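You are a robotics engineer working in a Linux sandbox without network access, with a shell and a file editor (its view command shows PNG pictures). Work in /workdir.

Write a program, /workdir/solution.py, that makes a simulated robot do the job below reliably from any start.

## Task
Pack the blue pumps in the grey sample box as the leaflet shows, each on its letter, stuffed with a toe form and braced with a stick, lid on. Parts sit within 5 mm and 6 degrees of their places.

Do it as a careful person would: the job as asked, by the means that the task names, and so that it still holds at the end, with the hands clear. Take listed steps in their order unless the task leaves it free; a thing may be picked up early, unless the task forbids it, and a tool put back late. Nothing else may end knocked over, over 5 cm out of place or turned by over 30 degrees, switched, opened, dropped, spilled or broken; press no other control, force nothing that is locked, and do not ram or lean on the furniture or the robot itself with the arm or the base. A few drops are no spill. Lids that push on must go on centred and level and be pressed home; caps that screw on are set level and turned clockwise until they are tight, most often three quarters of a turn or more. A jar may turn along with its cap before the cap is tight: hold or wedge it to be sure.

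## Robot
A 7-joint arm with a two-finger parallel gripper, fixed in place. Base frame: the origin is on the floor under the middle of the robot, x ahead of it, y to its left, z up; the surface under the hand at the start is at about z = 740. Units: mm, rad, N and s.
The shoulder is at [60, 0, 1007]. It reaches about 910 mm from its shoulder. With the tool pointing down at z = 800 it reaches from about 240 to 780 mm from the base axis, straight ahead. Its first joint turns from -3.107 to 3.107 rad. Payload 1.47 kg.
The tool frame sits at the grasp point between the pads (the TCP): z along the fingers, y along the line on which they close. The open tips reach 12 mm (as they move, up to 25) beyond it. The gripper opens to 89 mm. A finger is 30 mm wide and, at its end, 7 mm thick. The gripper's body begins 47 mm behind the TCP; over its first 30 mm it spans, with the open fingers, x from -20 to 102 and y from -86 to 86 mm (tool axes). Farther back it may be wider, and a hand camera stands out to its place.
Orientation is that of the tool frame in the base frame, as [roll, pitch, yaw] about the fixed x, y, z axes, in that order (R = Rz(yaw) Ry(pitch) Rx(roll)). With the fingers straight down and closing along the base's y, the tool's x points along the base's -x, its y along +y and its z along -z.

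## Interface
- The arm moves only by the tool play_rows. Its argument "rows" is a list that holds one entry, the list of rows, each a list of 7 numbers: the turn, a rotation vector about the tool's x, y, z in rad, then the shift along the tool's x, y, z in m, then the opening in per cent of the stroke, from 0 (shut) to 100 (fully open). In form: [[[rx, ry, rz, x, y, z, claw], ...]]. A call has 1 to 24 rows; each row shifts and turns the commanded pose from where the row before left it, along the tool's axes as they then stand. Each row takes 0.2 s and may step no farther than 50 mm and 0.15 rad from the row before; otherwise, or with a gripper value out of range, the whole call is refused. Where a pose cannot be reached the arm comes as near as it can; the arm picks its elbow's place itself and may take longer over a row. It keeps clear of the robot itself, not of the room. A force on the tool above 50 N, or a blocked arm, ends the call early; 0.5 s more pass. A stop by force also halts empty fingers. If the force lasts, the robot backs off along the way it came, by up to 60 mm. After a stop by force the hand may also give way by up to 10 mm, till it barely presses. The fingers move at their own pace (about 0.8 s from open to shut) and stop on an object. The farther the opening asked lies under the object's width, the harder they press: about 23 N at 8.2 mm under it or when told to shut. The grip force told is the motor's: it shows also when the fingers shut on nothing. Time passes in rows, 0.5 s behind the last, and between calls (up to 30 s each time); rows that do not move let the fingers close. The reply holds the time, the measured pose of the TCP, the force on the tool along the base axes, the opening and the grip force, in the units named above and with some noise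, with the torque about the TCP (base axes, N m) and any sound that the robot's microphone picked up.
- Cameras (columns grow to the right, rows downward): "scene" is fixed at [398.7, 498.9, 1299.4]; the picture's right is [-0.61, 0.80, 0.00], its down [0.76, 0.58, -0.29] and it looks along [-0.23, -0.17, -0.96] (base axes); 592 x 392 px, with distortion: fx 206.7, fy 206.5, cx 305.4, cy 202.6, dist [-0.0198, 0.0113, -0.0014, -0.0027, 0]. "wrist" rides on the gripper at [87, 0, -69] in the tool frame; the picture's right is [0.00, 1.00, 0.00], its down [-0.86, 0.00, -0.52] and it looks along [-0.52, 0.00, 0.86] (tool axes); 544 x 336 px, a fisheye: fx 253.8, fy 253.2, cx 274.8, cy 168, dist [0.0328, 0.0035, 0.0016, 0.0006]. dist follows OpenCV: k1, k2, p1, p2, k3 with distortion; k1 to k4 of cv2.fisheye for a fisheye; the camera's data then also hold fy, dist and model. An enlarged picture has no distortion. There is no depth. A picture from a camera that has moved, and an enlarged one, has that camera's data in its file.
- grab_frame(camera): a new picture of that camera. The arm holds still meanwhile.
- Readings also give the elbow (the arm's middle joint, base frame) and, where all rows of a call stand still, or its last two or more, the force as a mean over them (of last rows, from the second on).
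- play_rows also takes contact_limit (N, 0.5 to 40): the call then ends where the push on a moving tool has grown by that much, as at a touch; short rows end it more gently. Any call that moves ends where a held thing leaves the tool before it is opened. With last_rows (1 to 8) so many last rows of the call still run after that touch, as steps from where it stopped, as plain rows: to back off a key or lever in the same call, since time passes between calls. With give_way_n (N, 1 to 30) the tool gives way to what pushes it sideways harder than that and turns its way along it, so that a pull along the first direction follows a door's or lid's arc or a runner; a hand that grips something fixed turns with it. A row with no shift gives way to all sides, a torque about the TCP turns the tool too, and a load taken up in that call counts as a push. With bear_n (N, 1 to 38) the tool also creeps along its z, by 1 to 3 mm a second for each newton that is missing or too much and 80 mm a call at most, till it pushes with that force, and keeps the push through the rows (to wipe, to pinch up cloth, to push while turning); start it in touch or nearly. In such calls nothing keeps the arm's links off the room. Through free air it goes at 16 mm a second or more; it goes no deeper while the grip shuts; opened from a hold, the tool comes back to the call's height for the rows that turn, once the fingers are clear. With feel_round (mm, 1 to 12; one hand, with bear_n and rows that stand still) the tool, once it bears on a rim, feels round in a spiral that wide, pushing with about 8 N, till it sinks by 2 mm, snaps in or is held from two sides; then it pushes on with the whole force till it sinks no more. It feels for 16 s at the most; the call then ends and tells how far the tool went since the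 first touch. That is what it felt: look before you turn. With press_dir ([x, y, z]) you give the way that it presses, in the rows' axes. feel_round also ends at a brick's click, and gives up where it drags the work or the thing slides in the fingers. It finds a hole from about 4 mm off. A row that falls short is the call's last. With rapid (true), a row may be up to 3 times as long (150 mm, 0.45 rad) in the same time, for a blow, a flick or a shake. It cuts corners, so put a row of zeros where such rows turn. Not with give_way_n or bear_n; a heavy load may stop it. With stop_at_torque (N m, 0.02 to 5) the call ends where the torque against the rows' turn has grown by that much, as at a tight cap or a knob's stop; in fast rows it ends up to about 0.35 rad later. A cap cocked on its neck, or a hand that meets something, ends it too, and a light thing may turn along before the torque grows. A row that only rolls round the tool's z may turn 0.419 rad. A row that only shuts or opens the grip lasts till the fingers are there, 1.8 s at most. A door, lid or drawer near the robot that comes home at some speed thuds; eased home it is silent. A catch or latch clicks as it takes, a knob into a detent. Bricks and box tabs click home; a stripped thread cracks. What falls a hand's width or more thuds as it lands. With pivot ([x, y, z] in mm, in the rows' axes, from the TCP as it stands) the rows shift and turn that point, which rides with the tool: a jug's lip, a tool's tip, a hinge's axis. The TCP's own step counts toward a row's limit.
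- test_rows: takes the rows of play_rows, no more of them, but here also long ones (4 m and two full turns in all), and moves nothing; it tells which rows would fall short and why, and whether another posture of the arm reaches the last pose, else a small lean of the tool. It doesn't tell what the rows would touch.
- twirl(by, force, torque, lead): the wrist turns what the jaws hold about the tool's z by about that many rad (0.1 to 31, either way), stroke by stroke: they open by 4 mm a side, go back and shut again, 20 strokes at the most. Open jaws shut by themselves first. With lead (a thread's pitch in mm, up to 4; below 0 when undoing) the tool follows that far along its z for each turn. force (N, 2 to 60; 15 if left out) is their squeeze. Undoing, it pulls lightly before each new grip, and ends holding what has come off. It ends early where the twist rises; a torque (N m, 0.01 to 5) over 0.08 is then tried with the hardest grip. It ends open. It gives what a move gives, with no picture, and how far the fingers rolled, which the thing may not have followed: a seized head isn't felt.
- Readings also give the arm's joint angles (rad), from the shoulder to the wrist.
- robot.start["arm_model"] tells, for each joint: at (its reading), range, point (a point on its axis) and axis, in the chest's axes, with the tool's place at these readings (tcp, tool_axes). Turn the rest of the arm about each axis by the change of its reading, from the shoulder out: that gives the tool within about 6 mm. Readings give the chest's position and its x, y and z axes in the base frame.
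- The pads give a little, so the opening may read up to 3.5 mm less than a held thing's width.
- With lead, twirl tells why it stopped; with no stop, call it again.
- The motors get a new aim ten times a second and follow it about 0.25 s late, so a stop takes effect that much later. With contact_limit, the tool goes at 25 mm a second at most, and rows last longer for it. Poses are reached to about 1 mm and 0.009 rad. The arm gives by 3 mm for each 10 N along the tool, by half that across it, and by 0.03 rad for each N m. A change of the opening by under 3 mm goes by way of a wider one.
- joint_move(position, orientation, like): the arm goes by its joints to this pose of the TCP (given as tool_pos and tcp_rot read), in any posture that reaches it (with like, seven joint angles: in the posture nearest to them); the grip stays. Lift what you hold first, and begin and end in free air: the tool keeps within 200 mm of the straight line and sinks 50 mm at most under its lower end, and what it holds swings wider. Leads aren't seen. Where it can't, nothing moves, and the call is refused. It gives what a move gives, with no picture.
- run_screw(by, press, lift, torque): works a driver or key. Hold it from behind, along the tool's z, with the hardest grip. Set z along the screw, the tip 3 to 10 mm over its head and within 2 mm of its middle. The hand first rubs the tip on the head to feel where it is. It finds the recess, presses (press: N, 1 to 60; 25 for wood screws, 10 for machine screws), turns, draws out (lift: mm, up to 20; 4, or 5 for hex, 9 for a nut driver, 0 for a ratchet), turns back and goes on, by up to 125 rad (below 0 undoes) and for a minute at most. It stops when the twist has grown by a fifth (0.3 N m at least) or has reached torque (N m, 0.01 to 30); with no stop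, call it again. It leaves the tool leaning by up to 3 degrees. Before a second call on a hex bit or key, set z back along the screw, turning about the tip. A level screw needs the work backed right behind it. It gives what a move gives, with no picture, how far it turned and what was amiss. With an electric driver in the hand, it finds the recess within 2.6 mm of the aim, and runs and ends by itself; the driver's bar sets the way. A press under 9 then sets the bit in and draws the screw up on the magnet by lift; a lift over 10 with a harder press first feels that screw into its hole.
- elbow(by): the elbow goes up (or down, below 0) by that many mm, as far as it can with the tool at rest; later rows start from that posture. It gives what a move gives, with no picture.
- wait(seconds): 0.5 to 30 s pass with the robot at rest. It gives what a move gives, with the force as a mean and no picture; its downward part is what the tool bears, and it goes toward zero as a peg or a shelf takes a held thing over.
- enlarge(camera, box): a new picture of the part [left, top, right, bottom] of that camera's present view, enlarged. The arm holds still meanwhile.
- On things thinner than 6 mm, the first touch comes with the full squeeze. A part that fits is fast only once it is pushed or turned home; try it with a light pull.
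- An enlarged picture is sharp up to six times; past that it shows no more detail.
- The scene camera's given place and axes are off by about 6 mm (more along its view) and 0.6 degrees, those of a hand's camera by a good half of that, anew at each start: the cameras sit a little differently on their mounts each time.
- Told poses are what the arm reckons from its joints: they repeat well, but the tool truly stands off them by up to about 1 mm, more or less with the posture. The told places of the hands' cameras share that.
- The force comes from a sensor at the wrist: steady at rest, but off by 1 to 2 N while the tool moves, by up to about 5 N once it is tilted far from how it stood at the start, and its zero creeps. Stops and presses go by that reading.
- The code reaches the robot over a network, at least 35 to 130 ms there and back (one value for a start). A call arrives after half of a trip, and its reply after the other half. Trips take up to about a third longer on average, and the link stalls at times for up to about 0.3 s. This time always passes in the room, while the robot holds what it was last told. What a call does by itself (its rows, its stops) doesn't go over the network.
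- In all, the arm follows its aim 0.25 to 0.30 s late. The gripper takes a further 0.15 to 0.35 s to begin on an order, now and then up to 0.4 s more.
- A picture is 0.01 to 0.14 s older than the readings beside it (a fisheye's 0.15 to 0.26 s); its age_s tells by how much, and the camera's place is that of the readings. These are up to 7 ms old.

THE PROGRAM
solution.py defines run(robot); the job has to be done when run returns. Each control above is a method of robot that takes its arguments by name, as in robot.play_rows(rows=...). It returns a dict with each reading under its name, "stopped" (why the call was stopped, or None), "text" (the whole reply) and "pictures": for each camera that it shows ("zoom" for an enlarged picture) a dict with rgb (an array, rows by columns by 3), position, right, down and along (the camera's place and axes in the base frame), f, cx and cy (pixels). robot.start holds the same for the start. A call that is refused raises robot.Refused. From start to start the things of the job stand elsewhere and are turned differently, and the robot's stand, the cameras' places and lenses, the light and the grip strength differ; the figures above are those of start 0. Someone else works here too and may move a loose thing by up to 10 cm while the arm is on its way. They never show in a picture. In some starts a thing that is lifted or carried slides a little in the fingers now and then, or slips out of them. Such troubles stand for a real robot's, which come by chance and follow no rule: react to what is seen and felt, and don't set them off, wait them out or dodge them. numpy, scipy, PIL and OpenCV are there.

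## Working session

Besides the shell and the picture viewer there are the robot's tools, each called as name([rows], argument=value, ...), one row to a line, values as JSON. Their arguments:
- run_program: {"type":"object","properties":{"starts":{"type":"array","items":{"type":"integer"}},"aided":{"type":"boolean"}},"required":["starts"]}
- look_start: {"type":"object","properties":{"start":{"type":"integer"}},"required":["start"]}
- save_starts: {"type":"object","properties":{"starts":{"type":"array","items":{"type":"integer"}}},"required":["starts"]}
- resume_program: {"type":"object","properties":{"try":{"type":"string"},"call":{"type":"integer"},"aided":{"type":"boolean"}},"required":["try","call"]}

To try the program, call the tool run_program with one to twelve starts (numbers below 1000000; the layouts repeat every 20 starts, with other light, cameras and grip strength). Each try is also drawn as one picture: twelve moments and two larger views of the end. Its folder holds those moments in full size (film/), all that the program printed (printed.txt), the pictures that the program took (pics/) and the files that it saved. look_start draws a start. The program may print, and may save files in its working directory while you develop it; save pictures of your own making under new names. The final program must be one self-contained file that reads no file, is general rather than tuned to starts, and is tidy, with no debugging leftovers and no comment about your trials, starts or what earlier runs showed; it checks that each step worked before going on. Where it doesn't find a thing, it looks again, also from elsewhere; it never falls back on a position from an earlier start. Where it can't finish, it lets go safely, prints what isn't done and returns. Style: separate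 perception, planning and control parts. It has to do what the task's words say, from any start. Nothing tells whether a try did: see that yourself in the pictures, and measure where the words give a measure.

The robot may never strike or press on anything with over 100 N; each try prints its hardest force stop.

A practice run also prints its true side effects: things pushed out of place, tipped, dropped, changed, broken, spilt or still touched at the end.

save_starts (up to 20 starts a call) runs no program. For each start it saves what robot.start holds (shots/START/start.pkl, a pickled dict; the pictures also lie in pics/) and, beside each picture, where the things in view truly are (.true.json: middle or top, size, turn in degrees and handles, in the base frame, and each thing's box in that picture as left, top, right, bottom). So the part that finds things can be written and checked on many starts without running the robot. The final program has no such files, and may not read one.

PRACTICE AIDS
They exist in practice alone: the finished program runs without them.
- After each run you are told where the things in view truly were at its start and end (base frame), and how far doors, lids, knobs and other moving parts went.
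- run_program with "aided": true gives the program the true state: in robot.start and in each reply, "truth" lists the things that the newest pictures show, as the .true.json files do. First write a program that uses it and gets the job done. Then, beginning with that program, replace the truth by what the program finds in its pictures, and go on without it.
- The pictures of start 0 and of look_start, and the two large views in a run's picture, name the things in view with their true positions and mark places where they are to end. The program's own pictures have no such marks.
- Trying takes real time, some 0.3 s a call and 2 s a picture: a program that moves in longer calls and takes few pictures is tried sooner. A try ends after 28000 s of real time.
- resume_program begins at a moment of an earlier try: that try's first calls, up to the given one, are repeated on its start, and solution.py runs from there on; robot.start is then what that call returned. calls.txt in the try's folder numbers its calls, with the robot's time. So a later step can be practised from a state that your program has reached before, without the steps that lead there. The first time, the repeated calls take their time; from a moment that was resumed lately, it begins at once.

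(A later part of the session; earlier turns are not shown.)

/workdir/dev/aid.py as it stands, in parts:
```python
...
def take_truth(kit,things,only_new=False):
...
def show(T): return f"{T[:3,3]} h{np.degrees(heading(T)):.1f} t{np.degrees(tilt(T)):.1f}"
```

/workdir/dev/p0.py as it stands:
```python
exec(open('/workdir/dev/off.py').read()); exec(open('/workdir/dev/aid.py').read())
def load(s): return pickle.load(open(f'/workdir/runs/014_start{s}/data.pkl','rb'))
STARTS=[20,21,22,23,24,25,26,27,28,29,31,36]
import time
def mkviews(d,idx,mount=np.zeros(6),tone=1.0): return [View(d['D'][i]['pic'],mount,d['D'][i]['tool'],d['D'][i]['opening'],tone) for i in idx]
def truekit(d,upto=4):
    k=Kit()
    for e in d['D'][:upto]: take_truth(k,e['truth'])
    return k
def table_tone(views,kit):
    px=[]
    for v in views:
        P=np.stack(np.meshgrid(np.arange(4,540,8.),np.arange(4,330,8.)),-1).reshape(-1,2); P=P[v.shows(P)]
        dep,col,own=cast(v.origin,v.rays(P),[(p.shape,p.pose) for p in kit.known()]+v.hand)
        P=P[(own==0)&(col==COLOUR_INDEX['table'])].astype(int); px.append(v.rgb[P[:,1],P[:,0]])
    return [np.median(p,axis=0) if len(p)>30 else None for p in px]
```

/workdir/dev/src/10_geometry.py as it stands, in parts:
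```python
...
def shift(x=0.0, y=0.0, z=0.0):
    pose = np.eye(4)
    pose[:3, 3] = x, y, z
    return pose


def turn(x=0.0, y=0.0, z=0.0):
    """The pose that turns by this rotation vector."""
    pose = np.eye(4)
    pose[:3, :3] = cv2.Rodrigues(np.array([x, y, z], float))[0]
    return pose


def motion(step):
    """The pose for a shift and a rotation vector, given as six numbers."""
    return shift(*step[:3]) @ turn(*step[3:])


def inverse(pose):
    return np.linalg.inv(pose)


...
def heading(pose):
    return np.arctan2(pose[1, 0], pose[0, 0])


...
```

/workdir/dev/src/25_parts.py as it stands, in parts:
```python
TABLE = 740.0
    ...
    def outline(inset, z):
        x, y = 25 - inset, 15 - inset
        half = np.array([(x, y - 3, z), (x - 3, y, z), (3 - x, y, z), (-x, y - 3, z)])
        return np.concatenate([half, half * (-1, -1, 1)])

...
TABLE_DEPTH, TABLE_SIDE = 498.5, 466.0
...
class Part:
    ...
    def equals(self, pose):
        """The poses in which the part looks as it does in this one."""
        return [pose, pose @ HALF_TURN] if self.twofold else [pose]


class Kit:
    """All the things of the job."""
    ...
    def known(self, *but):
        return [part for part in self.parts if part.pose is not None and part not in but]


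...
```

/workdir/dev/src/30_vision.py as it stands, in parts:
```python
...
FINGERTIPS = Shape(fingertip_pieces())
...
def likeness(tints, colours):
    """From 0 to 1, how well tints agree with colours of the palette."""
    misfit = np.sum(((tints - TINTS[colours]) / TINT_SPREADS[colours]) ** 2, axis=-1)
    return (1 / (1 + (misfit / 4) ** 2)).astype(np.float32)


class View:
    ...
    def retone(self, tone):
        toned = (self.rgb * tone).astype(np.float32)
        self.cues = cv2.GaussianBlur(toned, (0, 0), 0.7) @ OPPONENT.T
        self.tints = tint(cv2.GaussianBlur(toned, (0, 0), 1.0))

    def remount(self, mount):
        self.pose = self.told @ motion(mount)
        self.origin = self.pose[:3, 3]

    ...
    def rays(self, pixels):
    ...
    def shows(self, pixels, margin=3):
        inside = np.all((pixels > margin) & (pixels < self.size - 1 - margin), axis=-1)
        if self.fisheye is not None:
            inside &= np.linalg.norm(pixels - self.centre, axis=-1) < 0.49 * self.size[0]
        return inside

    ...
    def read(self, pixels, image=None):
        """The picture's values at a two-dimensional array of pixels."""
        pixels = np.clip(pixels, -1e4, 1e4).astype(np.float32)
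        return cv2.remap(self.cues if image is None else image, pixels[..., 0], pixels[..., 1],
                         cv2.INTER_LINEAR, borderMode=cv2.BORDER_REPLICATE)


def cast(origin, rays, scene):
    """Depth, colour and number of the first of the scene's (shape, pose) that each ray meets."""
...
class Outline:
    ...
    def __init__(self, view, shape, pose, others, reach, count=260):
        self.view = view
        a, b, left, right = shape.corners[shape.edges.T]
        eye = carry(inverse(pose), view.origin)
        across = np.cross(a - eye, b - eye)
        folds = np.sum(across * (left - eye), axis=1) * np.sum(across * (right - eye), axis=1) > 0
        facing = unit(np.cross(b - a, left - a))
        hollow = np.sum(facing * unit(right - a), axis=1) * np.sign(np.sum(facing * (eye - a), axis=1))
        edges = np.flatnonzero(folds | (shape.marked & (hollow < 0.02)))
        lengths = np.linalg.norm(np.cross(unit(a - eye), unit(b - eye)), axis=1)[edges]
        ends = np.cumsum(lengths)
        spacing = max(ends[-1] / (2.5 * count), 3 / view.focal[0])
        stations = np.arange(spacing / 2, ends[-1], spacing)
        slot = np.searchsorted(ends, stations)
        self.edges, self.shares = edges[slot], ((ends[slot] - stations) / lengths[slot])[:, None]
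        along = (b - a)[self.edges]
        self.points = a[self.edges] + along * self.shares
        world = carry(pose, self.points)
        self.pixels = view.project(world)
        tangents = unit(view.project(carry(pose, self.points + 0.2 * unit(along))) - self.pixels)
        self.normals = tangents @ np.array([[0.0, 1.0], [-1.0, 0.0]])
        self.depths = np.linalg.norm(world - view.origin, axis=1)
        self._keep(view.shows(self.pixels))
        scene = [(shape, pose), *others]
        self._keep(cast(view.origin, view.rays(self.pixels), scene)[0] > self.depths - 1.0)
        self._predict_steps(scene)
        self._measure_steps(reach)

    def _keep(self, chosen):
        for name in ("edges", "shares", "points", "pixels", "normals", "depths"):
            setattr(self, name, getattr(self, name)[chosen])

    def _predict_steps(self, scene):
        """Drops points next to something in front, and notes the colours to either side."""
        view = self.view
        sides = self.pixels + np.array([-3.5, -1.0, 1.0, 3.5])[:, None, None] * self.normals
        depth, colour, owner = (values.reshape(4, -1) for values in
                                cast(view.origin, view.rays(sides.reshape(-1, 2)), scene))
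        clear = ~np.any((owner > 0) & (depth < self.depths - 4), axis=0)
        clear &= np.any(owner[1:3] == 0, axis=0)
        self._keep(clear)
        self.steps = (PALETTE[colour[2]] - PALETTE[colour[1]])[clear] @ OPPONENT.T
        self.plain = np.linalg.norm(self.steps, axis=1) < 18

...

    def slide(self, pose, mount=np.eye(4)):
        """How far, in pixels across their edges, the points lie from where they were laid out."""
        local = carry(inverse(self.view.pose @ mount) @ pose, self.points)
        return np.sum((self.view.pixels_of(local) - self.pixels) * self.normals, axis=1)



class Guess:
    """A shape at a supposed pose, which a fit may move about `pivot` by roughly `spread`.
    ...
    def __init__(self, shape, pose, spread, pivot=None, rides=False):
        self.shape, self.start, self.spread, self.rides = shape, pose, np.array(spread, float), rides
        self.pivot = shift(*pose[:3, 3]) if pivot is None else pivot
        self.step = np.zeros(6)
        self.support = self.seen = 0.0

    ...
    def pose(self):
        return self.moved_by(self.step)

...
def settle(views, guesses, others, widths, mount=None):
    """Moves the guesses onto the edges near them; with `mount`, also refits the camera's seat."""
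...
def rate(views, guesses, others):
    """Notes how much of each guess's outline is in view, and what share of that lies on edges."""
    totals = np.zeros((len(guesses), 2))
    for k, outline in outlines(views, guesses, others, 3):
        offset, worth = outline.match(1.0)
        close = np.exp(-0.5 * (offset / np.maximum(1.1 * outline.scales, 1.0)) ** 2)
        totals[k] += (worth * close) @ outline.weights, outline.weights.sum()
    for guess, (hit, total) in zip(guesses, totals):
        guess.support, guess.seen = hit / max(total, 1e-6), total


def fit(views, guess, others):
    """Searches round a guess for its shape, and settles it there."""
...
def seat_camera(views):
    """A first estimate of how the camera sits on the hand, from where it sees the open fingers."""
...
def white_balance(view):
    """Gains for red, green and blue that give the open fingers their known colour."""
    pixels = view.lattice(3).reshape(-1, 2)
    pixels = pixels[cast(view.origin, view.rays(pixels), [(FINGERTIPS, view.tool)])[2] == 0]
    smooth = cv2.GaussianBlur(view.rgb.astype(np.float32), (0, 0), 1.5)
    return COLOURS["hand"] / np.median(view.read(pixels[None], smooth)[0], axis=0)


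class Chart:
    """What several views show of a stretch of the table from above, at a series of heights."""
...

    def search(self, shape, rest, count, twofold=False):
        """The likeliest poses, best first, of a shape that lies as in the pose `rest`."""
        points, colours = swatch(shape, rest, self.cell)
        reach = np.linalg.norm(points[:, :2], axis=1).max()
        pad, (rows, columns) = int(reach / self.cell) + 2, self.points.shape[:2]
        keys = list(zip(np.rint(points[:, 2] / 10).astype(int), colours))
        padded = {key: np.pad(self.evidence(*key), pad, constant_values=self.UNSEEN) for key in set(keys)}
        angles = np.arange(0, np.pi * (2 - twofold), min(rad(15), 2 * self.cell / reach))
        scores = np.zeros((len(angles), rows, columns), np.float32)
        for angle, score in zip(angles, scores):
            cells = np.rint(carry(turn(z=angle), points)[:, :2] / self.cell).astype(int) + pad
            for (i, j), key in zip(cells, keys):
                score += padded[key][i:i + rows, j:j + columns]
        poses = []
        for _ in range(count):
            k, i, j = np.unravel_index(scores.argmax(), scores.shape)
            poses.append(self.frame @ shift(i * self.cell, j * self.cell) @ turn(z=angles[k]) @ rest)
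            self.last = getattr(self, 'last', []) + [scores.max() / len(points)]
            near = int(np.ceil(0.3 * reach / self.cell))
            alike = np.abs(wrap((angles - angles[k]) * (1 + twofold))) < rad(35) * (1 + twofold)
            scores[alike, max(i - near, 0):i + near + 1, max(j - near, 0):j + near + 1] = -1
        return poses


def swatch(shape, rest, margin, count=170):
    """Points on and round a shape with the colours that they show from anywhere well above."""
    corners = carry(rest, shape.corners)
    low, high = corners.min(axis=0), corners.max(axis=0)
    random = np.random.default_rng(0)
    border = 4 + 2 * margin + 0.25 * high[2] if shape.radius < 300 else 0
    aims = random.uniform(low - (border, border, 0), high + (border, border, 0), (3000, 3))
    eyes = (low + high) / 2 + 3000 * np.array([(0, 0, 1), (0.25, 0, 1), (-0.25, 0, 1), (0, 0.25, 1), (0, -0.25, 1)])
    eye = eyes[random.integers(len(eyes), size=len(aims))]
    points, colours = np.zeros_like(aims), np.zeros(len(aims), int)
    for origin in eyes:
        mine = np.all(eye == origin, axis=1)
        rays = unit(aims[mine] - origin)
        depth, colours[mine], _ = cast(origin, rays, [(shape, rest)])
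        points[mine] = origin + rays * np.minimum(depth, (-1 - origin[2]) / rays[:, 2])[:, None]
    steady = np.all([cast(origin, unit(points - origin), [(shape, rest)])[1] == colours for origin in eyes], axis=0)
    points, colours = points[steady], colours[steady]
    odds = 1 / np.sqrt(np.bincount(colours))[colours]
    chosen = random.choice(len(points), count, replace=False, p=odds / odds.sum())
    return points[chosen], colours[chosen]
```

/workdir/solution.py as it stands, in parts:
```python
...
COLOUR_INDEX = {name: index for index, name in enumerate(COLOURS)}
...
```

```bash
cd /workdir; python3 - <<'EOF'
p='dev/src/30_vision.py'; s=open(p).read()
s=s.replace('''    def search(self, shape, rest, count, twofold=False):
        """The likeliest poses, best first, of a shape that lies as in the pose `rest`."""
        points, colours = swatch(shape, rest, self.cell)
''','''    def search(self, points, colours, count, twofold=False):
        """The likeliest poses, best first, for a pattern of coloured points."""
''').replace(" @ turn(z=angles[k]) @ rest)"," @ turn(z=angles[k]))")
s=s.replace(" if shape.radius < 300 else 0","")
s+='''

def table_swatch():
    """Coloured points to either side of the table's three free edges."""
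    marks = []
    for gap_to_edge in (12, 30):
        for y in np.linspace(-TABLE_SIDE + 30, TABLE_SIDE - 30, 30):
            marks += [(gap_to_edge, y, "table"), (-gap_to_edge, y, "ground")]
        for x, (side, colour) in itertools.product(np.linspace(20, TABLE_DEPTH - 20, 16), ((1, "steel"), (-1, "green"))):
            marks += [(x, side * (TABLE_SIDE - gap_to_edge), "table"), (x, side * (TABLE_SIDE + gap_to_edge), colour)]
    return np.array([(x, y, 0) for x, y, _ in marks]), np.array([COLOUR_INDEX[colour] for *_, colour in marks])
'''
open(p,'w').write(s)
EOF
cat >> dev/p0.py <<'EOF'
def err(p,part): return min((inverse(q)@p for q in part.equals(part.pose)),key=lambda e:abs(heading(e)))
def sh(e,n=0): return f'{e[0,3]:.{n}f},{e[1,3]:.{n}f},{np.degrees(heading(e)):.{n}f}'
EOF
cat > /tmp/a.py <<'EOF'
exec(open('/workdir/dev/p0.py').read())
np.set_printoptions(precision=0)
for s in STARTS:
    d=load(s); k=truekit(d); V=mkviews(d,range(4),tone=1.25); t=time.time()
    m0=seat_camera(V[:1]); tone=white_balance(V[0])
    for v in V: v.remount(m0); v.retone(tone)
    C=Chart(V[:1],shift(60,0,TABLE),(1600,1600),14)
    ps=C.search(*table_swatch(),2); o=[' | '.join(sh(err(p,k.station)) for p in ps)+str((np.array(C.last)*100).round())]
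    g=fit(V[:1],Guess(k.station.shape,ps[0],[15,15,0,0,0,.03]),[])
    g2=fit(V,Guess(k.station.shape,g.pose,[8,8,0,0,0,.015]),[])
    print(s,*o,sh(err(g.pose,k.station),1),round(g.support,2),sh(err(g2.pose,k.station),1),round(g2.support,2),f'{time.time()-t:.1f}')
EOF
python3 /tmp/a.py 2>&1 | sed 's/np.float64//g'
```

```text
20 -0,-3,2 | -307,7,-1[63. 43.] 3.5,0.1,-0.1 0.52 3.0,-0.1,-0.1 0.48 0.5
21 -2,-2,0 | 460,-156,-90[54. 44.] 2.4,2.4,-0.2 0.5 -0.4,1.2,0.1 0.5 0.4
22 -2,12,0 | 110,222,-92[54. 45.] 1.0,0.8,0.0 0.5 0.5,-0.1,0.0 0.47 0.5
23 -2,12,0 | 306,390,88[57. 45.] 1.3,2.2,-0.0 0.54 1.5,2.2,0.0 0.49 0.4
24 -1,-4,2 | 128,244,-93[48. 43.] 0.9,1.7,0.1 0.52 1.6,1.4,-0.0 0.48 0.4
25 -0,-3,-1 | 326,7,-10[59. 44.] -0.6,-0.6,0.0 0.49 -0.3,-0.8,0.1 0.48 0.4
26 -2,12,0 | 110,222,-90[56. 43.] 3.6,-0.6,0.3 0.5 1.3,1.0,-0.1 0.43 0.5
27 -0,-3,-1 | 237,-240,-70[52. 41.] 2.0,-0.9,0.1 0.55 0.9,-1.0,0.1 0.51 0.4
28 -0,-3,-1 | -268,-52,6[57. 41.] -0.0,-4.8,0.4 0.53 0.2,-4.6,0.3 0.38 0.4
29 -2,-4,0 | 334,10,-4[55. 46.] 0.0,3.9,-0.0 0.52 -0.3,1.3,0.0 0.48 0.4
31 -14,10,-2 | 336,24,-9[51. 45.] -0.2,2.8,-0.1 0.64 0.3,1.8,0.0 0.52 0.4
36 -2,-16,2 | 320,-2,-6[64. 52.] -0.0,-5.0,0.1 0.47 -0.5,-1.1,0.1 0.43 0.4
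```

```bash
cd /workdir; python3 - <<'EOF'
p='dev/src/30_vision.py'; s=open(p).read()
s=s.replace('''    def slide(self, pose, mount''','''    def colouring(self):
        """How well the shape's visible faces have their colours, at up to 150 pixels."""
        low, high = self.pixels.min(axis=0), self.pixels.max(axis=0)
        pixels = np.random.default_rng(0).uniform(low, high, (400, 2))
        pixels = pixels[self.view.shows(pixels)]
        _, colours, owners = cast(self.view.origin, self.view.rays(pixels), self.scene)
        return likeness(self.view.read(pixels[None], self.view.tints)[0], colours)[owners == 0]

    def slide(self, pose, mount''').replace(", at up to 150 pixels.",", pixel by pixel.")
s=s.replace('''        scene = [(shape, pose), *others]
        self._keep(cast(view.origin, view.rays(self.pixels), scene)[0] > self.depths - 1.0)
        self._predict_steps(scene)''','''        self.scene = [(shape, pose), *others]
        self._keep(cast(view.origin, view.rays(self.pixels), self.scene)[0] > self.depths - 1.0)
        self._predict_steps()''').replace("def _predict_steps(self, scene):","def _predict_steps(self):").replace("view.rays(sides.reshape(-1, 2)), scene))","view.rays(sides.reshape(-1, 2)), self.scene))")
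s=s.replace('''    totals = np.zeros((len(guesses), 2))
''','''    totals = np.zeros((len(guesses), 3))
''').replace('''        totals[k] += (worth * close) @ outline.weights, outline.weights.sum()
    for guess, (hit, total) in zip(guesses, totals):
        guess.support, guess.seen = hit / max(total, 1e-6), total''','''        total, colouring = outline.weights.sum(), outline.colouring()
        totals[k] += total, (worth * close) @ outline.weights, total * colouring.sum() / max(len(colouring), 1)
    for guess, (total, hit, coloured) in zip(guesses, totals):
        guess.seen, guess.support, guess.colour = total, hit / max(total, 1e-6), coloured / max(total, 1e-6)''').replace("self.support = self.seen = 0.0","self.seen = self.support = self.colour = 0.0")
open(p,'w').write(s)
EOF
cat > /tmp/a.py <<'EOF'
exec(open('/workdir/dev/p0.py').read())
np.set_printoptions(precision=0)
for s in map(int,sys.argv[1:]):
    d=load(s); k=truekit(d); V=mkviews(d,range(4),tone=1.25); t=time.time()
    m0=seat_camera(V[:1]); tone=white_balance(V[0])
    for v in V: v.remount(m0); v.retone(tone)
    mid=k.station.pose@shift(250)
    print(s)
    for part in k.parts[1:]:
        if part in (k.sticks[1],k.forms[1]): continue
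        t=time.time()
        cell=float(np.clip(part.shape.radius/22,3,7)); oth=[(p.shape,p.pose) for p in k.parts[:k.parts.index(part)]]
        C=Chart(V,mid,(520,950),cell,[]); rest=shift(z=part.pose[2,3]-740)
        ps=C.search(*swatch(part.shape,rest,cell),3,part.twofold); o=[]; t1=time.time()-t
        for p,sc in zip(ps,C.last):
            e=lambda T:min((err(T,q) for q in k.parts if q.name==part.name),key=lambda e:np.hypot(*e[:2,3]))
            g=fit(V,Guess(part.shape,p@rest,[6,6,0,0,0,min(.15,8/part.shape.radius)]),oth)
            o.append(f'{sh(e(p)):12s}{sc:.2f}>{sh(e(g.pose),1):17s} s{g.support:.2f} c{g.colour:.2f}')
        print(f' {part.name:10s}',' | '.join(o),f'{t1:.1f} {time.time()-t:.1f}')
EOF
python3 /tmp/a.py 20 28 2>&1 | sed 's/np.float64//g'
```

```text
20
 box        -4,6,-1     0.69>0.1,2.0,-0.4      s0.56 c0.77 | -32,-1,-178 0.59>-29.3,1.6,179.7   s0.22 c0.67 | 80,6,3      0.52>74.1,1.1,-0.2     s0.16 c0.45 0.2 1.0
 lid        -0,3,-1     0.79>-1.8,0.5,-0.5     s0.79 c0.80 | 77,-3,-5    0.60>73.8,-0.1,-0.5    s0.48 c0.67 | 21,-3,34    0.60>22.3,-5.3,31.9    s0.06 c0.70 0.1 0.4
 divider    3,2,2       0.80>0.6,-2.0,0.1      s0.59 c0.91 | -60,-3,-2   0.71>-62.9,-2.3,0.2    s0.36 c0.71 | -128,4,2    0.66>-120.0,-2.5,0.3   s0.29 c0.55 0.2 0.4
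 left pump  -2,0,1      0.68>-0.1,1.8,0.3      s0.65 c0.48 | 18,-116,4   0.57>18.6,-113.4,9.5   s0.54 c0.47 | -37,17,36   0.54>-30.8,28.5,30.6   s0.07 c0.16 0.3 0.9
 right pump -12,117,-5  0.68>-9.8,119.1,-8.0   s0.50 c0.49 | -3,-1,2     0.63>-1.5,2.0,0.1      s0.62 c0.48 | 8,63,40     0.55>6.3,49.3,39.1     s0.07 c0.21 0.3 1.0
 stick rest 1,-0,-2     0.85>-1.4,-0.2,-0.5    s0.78 c0.86 | -6,11,34    0.73>-0.7,12.9,30.9    s0.17 c0.69 | 50,-1,-2    0.72>39.9,-0.6,-0.6    s0.43 c0.69 0.2 0.5
 stick      265,122,-28 0.93>271.4,133.1,-31.5 s0.06 c0.77 | -9,45,-0    0.92>-19.0,35.3,1.5    s0.03 c0.84 | 236,141,-37 0.92>242.3,150.7,-31.3 s0.06 c0.76 0.2 0.4
 toe form   -3,1,5      0.78>-0.8,0.8,-0.1     s0.53 c0.56 | -0,10,-68   0.74>-6.8,7.8,-60.8    s0.17 c0.44 | 6,1,-172    0.73>2.2,-6.8,-165.7   s0.18 c0.44 0.4 0.6
 carton     -2,2,-0     0.75>-1.4,-1.2,0.2     s0.81 c0.69 | 7,1,-54     0.74>-1.4,0.1,-49.4    s0.29 c0.60 | -6,2,86     0.73>-8.6,12.8,88.9    s0.44 c0.56 0.2 0.4
 sachet     -1,2,-1     0.71>1.0,0.5,0.1       s0.73 c0.54 | 2,1,34      0.63>1.0,0.4,1.3       s0.73 c0.54 | 2,4,-41     0.60>-0.5,-0.5,-36.3   s0.41 c0.43 0.2 0.4
28
 box        1,4,1       0.77>1.9,1.1,-0.2      s0.47 c0.82 | -21,-1,-180 0.62>-19.0,0.4,179.6   s0.20 c0.71 | 63,-1,177   0.51>56.6,0.5,-179.8   s0.15 c0.44 0.2 0.8
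 lid        -3,4,-1     0.80>-2.6,1.8,0.7      s0.61 c0.81 | 74,-1,-5    0.61>70.1,3.0,1.0      s0.39 c0.71 | 31,10,34    0.58>22.5,2.7,33.2     s0.06 c0.70 0.1 0.3
 divider    -2,-3,1     0.79>-3.1,-1.8,0.2     s0.56 c0.86 | -314,-197,-70.76>-309.5,-202.1,-8.0 s0.06 c0.06 | -64,-1,-3   0.70>-73.3,-2.5,0.3    s0.35 c0.53 0.2 0.4
 left pump  -2,-1,-1    0.74>1.1,1.8,0.6       s0.60 c0.54 | -9,-100,2   0.68>-5.0,-93.5,4.0    s0.49 c0.51 | -31,6,178   0.60>-24.5,-1.4,-179.8 s0.13 c0.22 0.2 0.7
 right pump 3,95,-5     0.70>6.3,96.3,-3.1     s0.47 c0.54 | 3,1,3       0.69>1.4,1.2,0.4       s0.58 c0.53 | -61,1,-179  0.60>-69.6,3.6,-173.3  s0.14 c0.34 0.2 0.8
 stick rest -4,-2,3     0.75>-1.0,-1.6,0.6     s0.63 c0.82 | -10,5,43    0.71>-6.8,5.3,38.6     s0.14 c0.65 | 55,-42,-89  0.69>49.3,-55.4,-89.0  s0.21 c0.39 0.2 0.4
 stick      -10,44,0    0.91>-12.2,40.7,-0.5   s0.07 c0.79 | 137,298,16  0.90>130.6,311.9,16.9  s0.15 c0.69 | 35,44,0     0.90>44.6,39.1,-2.3    s0.08 c0.78 0.2 0.4
 toe form   -2,-1,6     0.86>0.2,1.6,1.5       s0.50 c0.76 | 1,2,0       0.85>0.2,2.0,3.4       s0.49 c0.76 | 9,-5,158    0.83>11.6,-4.6,158.6   s0.18 c0.64 0.4 0.6
 carton     2,1,9       0.60>0.6,-1.7,2.6      s0.76 c0.55 | -7,0,56     0.58>1.3,-2.5,40.3     s0.30 c0.45 | 12,2,-45    0.57>4.2,3.4,-45.3     s0.22 c0.40 0.2 0.3
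 sachet     -1,1,-11    0.75>-1.8,1.5,0.3      s0.71 c0.60 | 1,-1,29     0.70>1.8,-1.5,1.2      s0.71 c0.60 | 3,7,-46     0.61>-1.6,1.7,-2.7     s0.70 c0.59 0.3 0.5
```

```bash
cd /workdir; cat > /tmp/a.py <<'EOF'
exec(open('/workdir/dev/p0.py').read())
np.set_printoptions(precision=1)
ref=pickle.load(open('dev/ref.pkl','rb')); E={}; cal={}
rng=np.random.default_rng(0)
for s in STARTS:
    d=load(s); k=truekit(d); V=mkviews(d,range(len(d['D'])),tone=1.25); t=time.time()
    m0=seat_camera(V[:1]); tone=white_balance(V[0])
    for v in V: v.remount(m0); v.retone(tone)
    big=(k.box,k.lid,k.divider,*k.pumps,k.rest,k.carton,k.sachet)
    G=[Guess(p.shape,p.pose@motion([*rng.normal(0,1.5,2),0,0,0,rng.normal(0,.005)]),[5,5,0,0,0,.03]) for p in big]+[Guess(FINGERTIPS,np.eye(4),np.zeros(6),rides=True)]
    oth=[(p.shape,p.pose) for p in k.known(*big)]
    m=settle(V[:6],G,oth,(4,2.5,1.5,1,1),m0); cal[s]=(m,tone)
    for v in V: v.remount(m)
    o=[]
    for p,g in zip(big,G): E.setdefault('all '+p.name,[]).append(inverse(p.pose)@g.pose)
    for i,e in enumerate(d['D']):
        if i<4: continue
        kk=truekit(d,i+1)
        ps=[p for p in kk.parts if p.name==e['tag'] or e['tag']=='cal' and p.name=='box']
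        for p in ps:
            if e['tag']=='toe form' and p is not min(ps,key=lambda p:np.linalg.norm((p.pose-V[i].tool)[:2,3])): continue
            g=fit([V[i]],Guess(p.shape,p.pose@motion([*rng.normal(0,3,2),0,0,0,rng.normal(0,.03)]),[5,5,0,0,0,.06]),[(q.shape,q.pose) for q in kk.known(p)])
            E.setdefault(p.name,[]).append(inverse(p.pose)@g.pose); E.setdefault('s'+p.name,[]).append((g.support,g.colour,g.seen))
    print(s,(m-ref[s][0])*[1,1,1,57,57,57],f'{time.time()-t:.1f}')
for n,L in E.items():
    if n[0]=='s' and n[1:] in E: continue
    a=np.array([[e[0,3],e[1,3],np.degrees(heading(e))] for e in L]); print(f'{n:16s}',len(a),'med',np.median(a,0),'sd',a.std(0),'max',np.abs(a).max(0),*([np.min(E['s'+n],0)*[100,100,1],np.median(E['s'+n],0)*[100,100,1]] if 's'+n in E else []))
pickle.dump(cal,open('dev/cal.pkl','wb'))
EOF
python3 /tmp/a.py 2>&1 | sed 's/np.float64//g'
```

```text
20 [ 0.   0.1 -0.1  0.  -0.   0. ] 3.0
21 [ 0.  -0.1  0.1 -0.  -0.   0. ] 3.0
22 [-0.1 -0.1  0.  -0.   0.  -0. ] 3.2
23 [-0.1  0.1 -0.   0.   0.  -0. ] 2.7
24 [-0.1 -0.1 -0.  -0.   0.  -0. ] 3.3
25 [ 0.1  0.7 -0.7  0.1 -0.  -0. ] 2.9
26 [-0.2  0.3 -0.2  0.   0.1  0. ] 3.0
27 [-0.  -0.1  0.  -0.   0.  -0. ] 3.4
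28 [-0.  -0.1  0.1 -0.   0.  -0. ] 2.9
29 [ 0.  -0.3  0.1 -0.1  0.  -0. ] 2.9
31 [ 0.  -0.3  0.1 -0.1 -0.  -0. ] 2.8
36 [ 0.1 -0.1 -0.1 -0.  -0.  -0.1] 3.2
all box          12 med [ 0.1  0.2 -0. ] sd [0.5 0.5 0.3] max [0.8 0.9 0.5]
all lid          12 med [-0.2 -0.4 -0.1] sd [0.5 0.8 0.4] max [1.2 1.8 0.6]
all divider      12 med [-0.1 -0.2  0. ] sd [0.4 0.7 0.3] max [0.9 1.7 0.5]
all left pump    12 med [-0.4  0.1  0.2] sd [0.6 0.7 0.2] max [1.7 1.2 0.6]
all right pump   12 med [-0.6 -0.6  0.2] sd [0.7 0.7 0.3] max [1.4 2.1 0.8]
all stick rest   12 med [ 0.2 -0.3  0.1] sd [0.6 1.  0.3] max [1.3 2.3 0.5]
all carton       12 med [ 0.3 -0.1 -0.1] sd [0.8 0.8 0.6] max [1.8 1.6 1. ]
all sachet       12 med [0.1 0.4 0.2] sd [0.6 0.7 0.3] max [1.2 1.5 0.9]
box              24 med [ 0.1  0.3 -0. ] sd [0.7 0.6 0.3] max [1.4 1.3 0.6] [ 52.7  56.7 275.2] [ 69.2  74.6 363.6]
divider          12 med [-0.3  0.2 -0. ] sd [1.1 0.6 0.2] max [2.4 1.3 0.6] [ 62.2  63.2 179.4] [ 74.   80.9 251.1]
left pump        12 med [-0.3  0.4  0.2] sd [0.5 0.6 0.2] max [1.5 1.5 0.6] [ 64.4  45.  199.8] [ 72.   51.1 205.5]
right pump       12 med [ 0.1 -0.4 -0.2] sd [0.6 0.6 0.2] max [0.9 1.8 0.6] [ 64.7  43.4 208.6] [ 70.9  51.2 222.2]
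toe form         24 med [-0.5 -0.3 -0.3] sd [0.6 0.5 0.4] max [1.5 1.3 1. ] [43.  26.1 44. ] [ 47.   39.8 127.2]
sachet           12 med [-0.2 -0.1  0.1] sd [0.5 0.9 0.3] max [0.9 2.1 0.7] [ 63.9  49.2 118. ] [ 65.9  56.9 121.5]
stick            24 med [-0.7  0.   0.2] sd [0.9 0.6 0.4] max [2.6 1.5 0.6] [82.8 72.9 72.8] [ 88.7  91.2 100. ]
carton           10 med [0.2 0.1 0.1] sd [0.8 0.5 0.9] max [1.8 0.9 2.5] [0. 0. 0.] [79.3 77.4 82.3]
lid              12 med [ 1.1 -0.3 -0. ] sd [1.6 1.  0.5] max [5.4 1.9 0.9] [ 51.3  58.8 107. ] [ 68.   76.9 146.5]
```

```bash
cd /workdir; cat > /tmp/a.py <<'EOF'
exec(open('/workdir/dev/p0.py').read())
for s in STARTS:
    d=load(s); last={}; o=[]
    for i,e in enumerate(d['D']):
        for t in e['truth']:
            c=np.array(t['centre']); L=last.setdefault(t['name'],[])
            if not any(np.linalg.norm(c-x)<3 for x in L):
                if len(L)>=(2 if t['name'] in('pulp toe form','shoe stick') else 1) and t['name']!='leaflet' : o.append(f"{e['tag']}:{t['name']} {min(np.linalg.norm(c-x) for x in L):.0f}")
                L.append(c)
    print(s,o[:5])
import collections
R=collections.defaultdict(list)
for s in range(20):
    k=Kit()
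    for f in glob.glob(f'shots/{s}/pics/*.true.json')+glob.glob(f'shots/{s}/*.true.json'):
        j=json.load(open(f)); take_truth(k,j if isinstance(j,list) else j['things'])
    if k.station.pose is None: continue
    for p in k.known(k.station):
        e=inverse(k.station.pose)@p.pose; R[p.name].append([*e[:3,3],np.degrees(heading(e))])
for n,L in R.items(): L=np.array(L); print(n,len(L),L.min(0).round(),L.max(0).round(), np.sort(L[:,3]).round().astype(int) if n in('carton','toe form') else '')
print(np.array(R['carton']).round()[:,[0,1,3]].astype(int).tolist())
EOF
python3 /tmp/a.py 2>&1 | sed 's/np.float64//g'
```

```text
20 []
21 []
22 ['left pump:sample box 38']
23 ['carton:sample box 59', 'carton:sample box lid 5']
24 []
25 []
26 []
27 []
28 ['carton:sample box 10']
29 []
31 []
36 []
box 15 [207.  -9.   0. -97.] [233.  41.   0. -82.] 
lid 15 [186. 276.   0.  -8.] [213. 344.   0.   4.] 
divider 15 [ 48. -35.   0. -93.] [ 74.  58.   0. -80.] 
left pump 15 [ 175. -320.    0.  -92.] [ 182. -296.    0.  -89.] 
right pump 15 [  50. -327.    0.  -97.] [  77. -303.    0.  -86.] 
stick 30 [ 321. -364.   19. -109.] [ 428. -283.   19.  -64.] 
toe form 29 [ 251. -365.   -0. -103.] [ 295. -202.   -0.  -69.] [-103 -103 -102 -101 -101 -100  -98  -97  -95  -95  -95  -94  -93  -92  -91  -91  -90  -90  -90  -89  -89  -87  -86  -86  -84  -82  -80  -78  -69]
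sachet 15 [ 252. -434.    0.  -16.] [ 337. -402.    0.   21.] 
stick rest 5 [ 345. -298.    0. -109.] [ 407. -285.    0.  -79.] 
carton 13 [ 405.  249.    0. -121.] [452. 325.   0. -64.] [-121 -110 -102 -100  -81  -78  -75  -73  -73  -73  -67  -64  -64]
[[443, 251, -73], [439, 325, -100], [434, 320, -73], [418, 249, -75], [452, 287, -67], [414, 288, -121], [429, 257, -102], [437, 281, -81], [431, 322, -73], [405, 282, -78], [446, 319, -110], [429, 262, -64], [412, 298, -64]]
```

```bash
cd /workdir; ls runs/014_start22; cut -c1-170 runs/014_start22/printed.txt | head -30; python3 - <<'EOF'
exec(open('/workdir/dev/p0.py').read())
for s in (22,23):
  for e in load(s)['D']:
    print(s,e['tag'],show(e['tool']),[(t['centre'],t['yaw']) for t in e['truth'] if t['name']=='sample box'])
EOF
```

```text
calls.txt
data.pkl
film
film.png
pics
printed.txt
solution.py
[15] travel: [521.7  17.2 954.9] h-84.3 t179.8 F[ 0.1  0.2 -0.2] T[-20.  20.  10.] w88.9 g0.0 q[-17  -1  20 120   0  61  86] 
[21] travel: [519.2  17.1 954.8] h96.2 t179.9 F[-0.1  0.1 -0.2] T[-20. -10.  10.] w88.9 g0.1 q[-14  -1  16 120   0  61 -94] 
[27] travel: [355.2  34.4 879.3] h-93.0 t179.9 F[-0.1  0.3 -0.2] T[-40. -10.  10.] w29.7 g0.0 q[-34 -36  41 157  28  54  78] 
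[30] travel: [ 450.4 -251.9  881.1] h-86.4 t179.8 F[-0.1  0.3 -0.2] T[-40. -10.   0.] w23.4 g0.1 q[-59   6  27 125  -4  49  56] 
[32] travel: [ 332.1 -242.4  880.6] h-84.7 t179.8 F[-0.3  0.2 -0.4] T[-30. -40.  10.] w23.4 g0.2 q[-66 -14  24 146   8  47  37] 
[38] travel: [ 590.3 -200.8  878.6] h78.0 t179.6 F[-0.1  0.4 -0.3] T[-50. -20.  10.] w31.5 g0.0 q[-52  28  37 100 -20  58 -86] 
[39] travel: [ 583.  -288.2  879.3] h77.0 t179.6 F[ 0.1  0.3 -0.2] T[-30.  10.   0.] w31.5 g0.1 q[-55  33  33  92 -20  61 -94] 
[41] travel: [ 563.6 -407.3  879.7] h103.8 t179.9 F[-0.1  0.2 -0.3] T[-30.   0.  10.] w65.5 g0.1 q[ -62   45   35   74  -26   69 -129] 
[49] travel: [ 668.7 -322.   879.6] h-104.7 t179.9 F[ 0.1  0.3 -0.1] T[-50.  20.   0.] w20.3 g0.0 q[-27  51  -2  55   2  73  76] 
[57] travel: [641.2 220.  882. ] h-120.0 t163.6 F[-5.1  1.5  1.4] T[ -80. -140.  -40.] w49.7 g0.0 q[  7  24  16 106 -11  35 150] stopped in row 13: the force on the tool 
[62] travel: [495.6 320.8 940.1] h-7.0 t179.8 F[-0.1  0.2 -0.2] T[-30.  10.   0.] w24.1 g0.1 q[  0  19  41 103 -13  63  53] 
22 first [ 393.1  222.1 1076.3] h33.9 t149.0 [([520.0, 17.0, 787.0], -84.0)]
22 survey [ 516.6  289.1 1055.9] h32.4 t148.8 [([520.0, 17.0, 787.0], -84.0)]
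22 survey [ 447.2    0.4 1056.9] h-0.4 t149.3 [([520.0, 17.0, 787.0], -84.0)]
22 survey [ 516.6 -289.2 1056.7] h-32.0 t148.9 [([520.0, 17.0, 787.0], -84.0)]
22 cal [521.7  17.2 954.9] h-84.3 t179.8 [([520.0, 17.0, 787.0], -84.0)]
22 cal [519.2  17.1 954.8] h96.2 t179.9 [([520.0, 17.0, 787.0], -84.0)]
22 divider [355.2  34.4 879.3] h-93.0 t179.9 [([520.0, 17.0, 787.0], -84.0)]
22 left pump [ 450.4 -251.9  881.1] h-86.4 t179.8 [([502.0, -16.0, 787.0], -86.0)]
22 right pump [ 332.1 -242.4  880.6] h-84.7 t179.8 [([502.0, -16.0, 787.0], -86.0)]
22 toe form [ 590.3 -200.8  878.6] h78.0 t179.6 [([502.0, -16.0, 787.0], -86.0)]
22 toe form [ 583.  -288.2  879.3] h77.0 t179.6 [([502.0, -16.0, 787.0], -86.0)]
22 sachet [ 563.6 -407.3  879.7] h103.8 t179.9 [([502.0, -16.0, 787.0], -86.0)]
22 stick [ 668.7 -322.   879.6] h-104.7 t179.9 [([502.0, -16.0, 787.0], -86.0)]
22 carton [641.2 220.  882. ] h-120.0 t163.6 [([502.0, -16.0, 787.0], -86.0)]
22 lid [495.6 320.8 940.1] h-7.0 t179.8 [([502.0, -16.0, 787.0], -86.0)]
23 first [ 405.7  202.7 1076.1] h30.1 t148.9 [([524.0, 9.0, 787.0], -86.0)]
23 survey [ 515.6  289.  1055.4] h32.4 t149.1 [([524.0, 9.0, 787.0], -86.0)]
23 survey [ 449.    -0.2 1057.2] h0.5 t148.9 [([524.0, 9.0, 787.0], -86.0)]
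23 survey [ 514.1 -289.9 1056.1] h-32.7 t149.0 [([524.0, 9.0, 787.0], -86.0)]
23 cal [524.4   9.7 955.1] h-85.9 t179.8 [([524.0, 9.0, 787.0], -86.0)]
23 cal [524.    9.5 955. ] h94.0 t179.9 [([524.0, 9.0, 787.0], -86.0)]
23 divider [354.6  30.4 880.9] h-88.0 t179.9 [([524.0, 9.0, 787.0], -86.0)]
23 left pump [ 450.1 -239.   881.1] h-84.9 t179.9 [([524.0, 9.0, 787.0], -86.0)]
23 right pump [ 336.2 -256.7  880.6] h-83.2 t179.9 [([524.0, 9.0, 787.0], -86.0)]
23 toe form [ 563.5 -319.5  878.2] h79.1 t179.7 [([524.0, 9.0, 787.0], -86.0)]
23 toe form [ 578.1 -190.2  879.5] h77.1 t179.9 [([524.0, 9.0, 787.0], -86.0)]
23 sachet [ 555.2 -421.9  879.8] h96.9 t179.7 [([524.0, 9.0, 787.0], -86.0)]
23 stick [ 657.9 -316.3  878.8] h-101.3 t179.7 [([524.0, 9.0, 787.0], -86.0)]
23 carton [673.3 260.9 873.5] h108.3 t157.5 [([468.0, 29.0, 787.0], -98.0)]
23 lid [671.9 246.4 890.5] h88.6 t158.5 [([468.0, 29.0, 787.0], -98.0)]
```

```bash
cd /workdir; cat dev/x3.py; echo ------; cat dev/x4.py; cut -c1-175 runs/013_start16/printed.txt | head -30; grep -n -i "lid\|drag" runs/011_start16/printed.txt runs/012_start16/printed.txt | head
```

```text
def run(robot):
    x=X(robot); k=x.k; a=x.a; a.set_opening(88); x.survey()
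    k.forms.sort(key=lambda f:gap(f.pose,k.pumps[0].pose)[0]+abs(wrap(heading(f.pose)-heading(k.pumps[0].pose)))*100)
    for p,f,st in zip(k.pumps,k.forms,k.sticks):
        st.pose=min(st.equals(st.pose),key=lambda T:T[1,0])
        G=downward(24,0,24.7-5,0)
        st.pose=min((st.pose@turn(x=rad(v)) for v in range(-30,31,5)),key=lambda T:strain(T@G)+tilt(T)); T=st.pose@G
        w=x.come(T,20,(st,)); a.follow(w[1::-1],step=25); a.follow([T],step=4,contact_limit=4); x.say('down')
        a.set_opening(0); x.load=(st,G); x.rise(); x.look(); x.held()
        goal=f.pose@shift(-13.5,0,20.5)@turn(y=rad(9))@shift(-75,0,0)@turn(x=rad(10))
        T=goal@G; x.travel(raised(T,85)); x.look(); x.held()
        a.follow([raised(T,16)],step=5,contact_limit=3); x.say('near'); x.look(); x.held()
        a.follow([raised(T,0)],step=2,contact_limit=2); x.say('set'); x.look()
        a.set_opening(14); x.load=None; a.follow([a.pose@shift(z=-20)],step=5); a.follow([raised(a.pose,70)]); x.look(); x.report(st,goal); print(st.truth, show(inverse(p.pose)@st.pose),show(inverse(p.pose)@f.pose))
    # lid: drag by pressing on its top
    L=k.lid; L.pose=min(L.equals(L.pose),key=lambda T:abs(heading(T)))
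    T=L.pose@downward(0,0,32+24.9,0); x.travel(at_height(T,890),24); x.look()
    a.follow([raised(T,8)]); a.follow([raised(T,-3)],step=2,contact_limit=3); x.say('touch')
    goal=shift(298.5-45+162.5,L.pose[1,3]+10,740)@downward(0,0,0,0); goal[2,3]=a.pose[2,3]
    a.follow([goal],step=6,bear_n=4); x.say('dragged'); a.follow([raised(a.pose,150)]); x.look(); print('lid',show(L.pose))
    if L.pose[0,3]>430: return
    # side grip
    G=shift(-162.5+2,0,16)@turn(y=np.pi/2)@turn(z=np.pi/2)
    T=L.pose@G
    x.travel(raised(T@shift(z=-50),190),50); x.look(); a.follow([T@shift(z=-50)],step=25); x.say('low'); x.look(); x.look('scene')
    a.follow([T],step=4,contact_limit=8); x.say('in'); a.set_opening(0); x.say('shut'); x.load=(L,inverse(L.pose)@a.pose)
    a.follow([raised(a.pose,20)],step=4); a.weigh(); x.say('lift'); x.look(); x.held()
    a.follow([raised(a.pose,130)],step=20); a.weigh(); x.say('lift'); x.look(); x.held()
------
def run(robot):
    x=X(robot); k=x.k; a=x.a; a.claw=0
    k.station.pose=shift(298.5,0,740); k.box.pose=shift(505.6,15,740)@turn(z=rad(-90))
    L=k.lid; L.pose=shift(422,323,887.5)@turn(z=rad(-5))@turn(y=rad(.8)); G=inverse(L.pose)@a.pose; x.load=(L,G)
    def lid(tiltd,dx,dz,dy=0): return k.box.pose@shift(-160.5+dx,dy,94+dz)@turn(y=rad(tiltd))@shift(160.5)@G
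    x.travel(lid(0,4,70)); x.look(); x.look('scene')
    a.follow([lid(8,4,62)],step=10); x.look(); 
    a.follow([lid(8,4,21)],step=3,contact_limit=3); x.say('down'); x.look(); x.look('scene')
    a.follow([lid(8,2,21)@shift(y=4)],opening=42); x.say('open')
    a.follow([a.pose@shift(z=-60)],step=6); x.say('out'); x.look(); print(show(inverse(k.box.pose)@L.pose),L.truth); x.look('scene'); x.load=None
    a.follow([raised(a.pose,110)],step=30); x.travel(k.box.pose@downward(0,0,190,np.pi/2),24); x.look(); print(show(inverse(k.box.pose)@L.pose),L.truth)
    T=k.box.pose@downward(0,0,96+24.9,np.pi/2); a.follow([raised(T,12)]); a.follow([raised(T,-3)],step=2,contact_limit=3); x.say('touch')
    a.follow([raised(a.pose,-6)],step=1,contact_limit=15); x.say('press'); a.follow([raised(a.pose,150)]); x.look(); print(show(inverse(k.box.pose)@L.pose),L.truth)
[276] travel: [506.7 172.  919.7] h-0.3 t89.3 F[-0.3  0.4 -0.9] T[120.  10.  50.] w31.5 g27.6 q[ 37  55  15  75 -64 131  54] 
[282] down: [507.8 169.6 869.7] h-0.2 t97.1 F[-0.7  0.3 -1. ] T[100.   0.  80.] w31.5 g28.4 q[ 34  56  16  77 -60 123  59] 
[283] open: [507.6 170.8 873.2] h-0.7 t97.1 F[-0.3  0.3 -0.7] T[-60.  10.  50.] w42.2 g0.2 q[ 35  56  16  76 -59 124  59] 
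[286] out: [508.4 230.  881. ] h-0.7 t97.1 F[-0.3 -0.1 -0.3] T[-40.  10.  40.] w41.4 g0.1 q[ 42  65  14  58 -60 131  52] 
[ 1.  0. 64.] h0.0 t0.0 {'name': 'sample box lid', 'centre': [506.0, 27.0, 820.0], 'size': [325.0, 193.0, 32.0], 'yaw': -90.0, 'tilt': 0, 'foot_top_z': [804.0, 836.0]}
[292] travel: [505.2  28.1 930. ] h0.2 t179.9 F[-0.4  0.2 -0.2] T[-30. -40.   0.] w23.6 g0.0 q[-17  -2  21 126   1  56   3] 
[ 1.  0. 64.] h0.0 t0.0 {'name': 'sample box lid', 'centre': [506.0, 27.0, 820.0], 'size': [325.0, 193.0, 32.0], 'yaw': -90.0, 'tilt': 0, 'foot_top_z': [804.0, 836.0]}
[295] touch: [506.4  28.  861.8] h0.2 t179.9 F[-0.9  0.3  0.7] T[-50. -40.  10.] w23.6 g0.0 q[-17   4  20 131  -2  45   5] stopped in row 8: the force on the tool changed by
[297] press: [506.5  27.8 861.1] h0.2 t179.8 F[-4.7  0.2 10.2] T[-60.  60.   0.] w23.9 g0.1 q[-17   5  20 131  -2  45   5] 
[ 1.  0. 64.] h0.0 t0.0 {'name': 'sample box lid', 'centre': [506.0, 27.0, 820.0], 'size': [325.0, 193.0, 32.0], 'yaw': -90.0, 'tilt': 0, 'foot_top_z': [804.0, 836.0]}
runs/011_start16/printed.txt:29:[251] dragged: [417.2 324.5 797.1] h0.0 t179.4 F[1.6 0.  4.9] T[-50. -40.  10.] w23.9 g0.7 q[ 23  18  20 126 -10  37  50] 
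runs/011_start16/printed.txt:30:lid [422. 323. 740.] h-5.0 t0.0
runs/012_start16/printed.txt:5:[ 1.  2. 87.] h0.0 t0.0 {'name': 'sample box lid', 'centre': [507.0, 35.0, 843.0], 'size': [325.0, 193.0, 32.0], 'yaw': -90.0, 'tilt': 8, 'foot_top_z': [804.0, 882.0]}
runs/012_start16/printed.txt:7:[74.  -0.3 75. ] h-1.0 t0.0 {'name': 'sample box lid', 'centre': [506.0, 2.0, 831.0], 'size': [325.0, 193.0, 32.0], 'yaw': -90.0, 'tilt': 7, 'foot_top_z': [795.0, 866.0]}
runs/012_start16/printed.txt:10:[73.   0.7 75. ] h-1.0 t0.0 {'name': 'sample box lid', 'centre': [507.0, 3.0, 831.0], 'size': [325.0, 193.0, 32.0], 'yaw': -90.0, 'tilt': 7, 'foot_top_z': [795.0, 866.0]}
```

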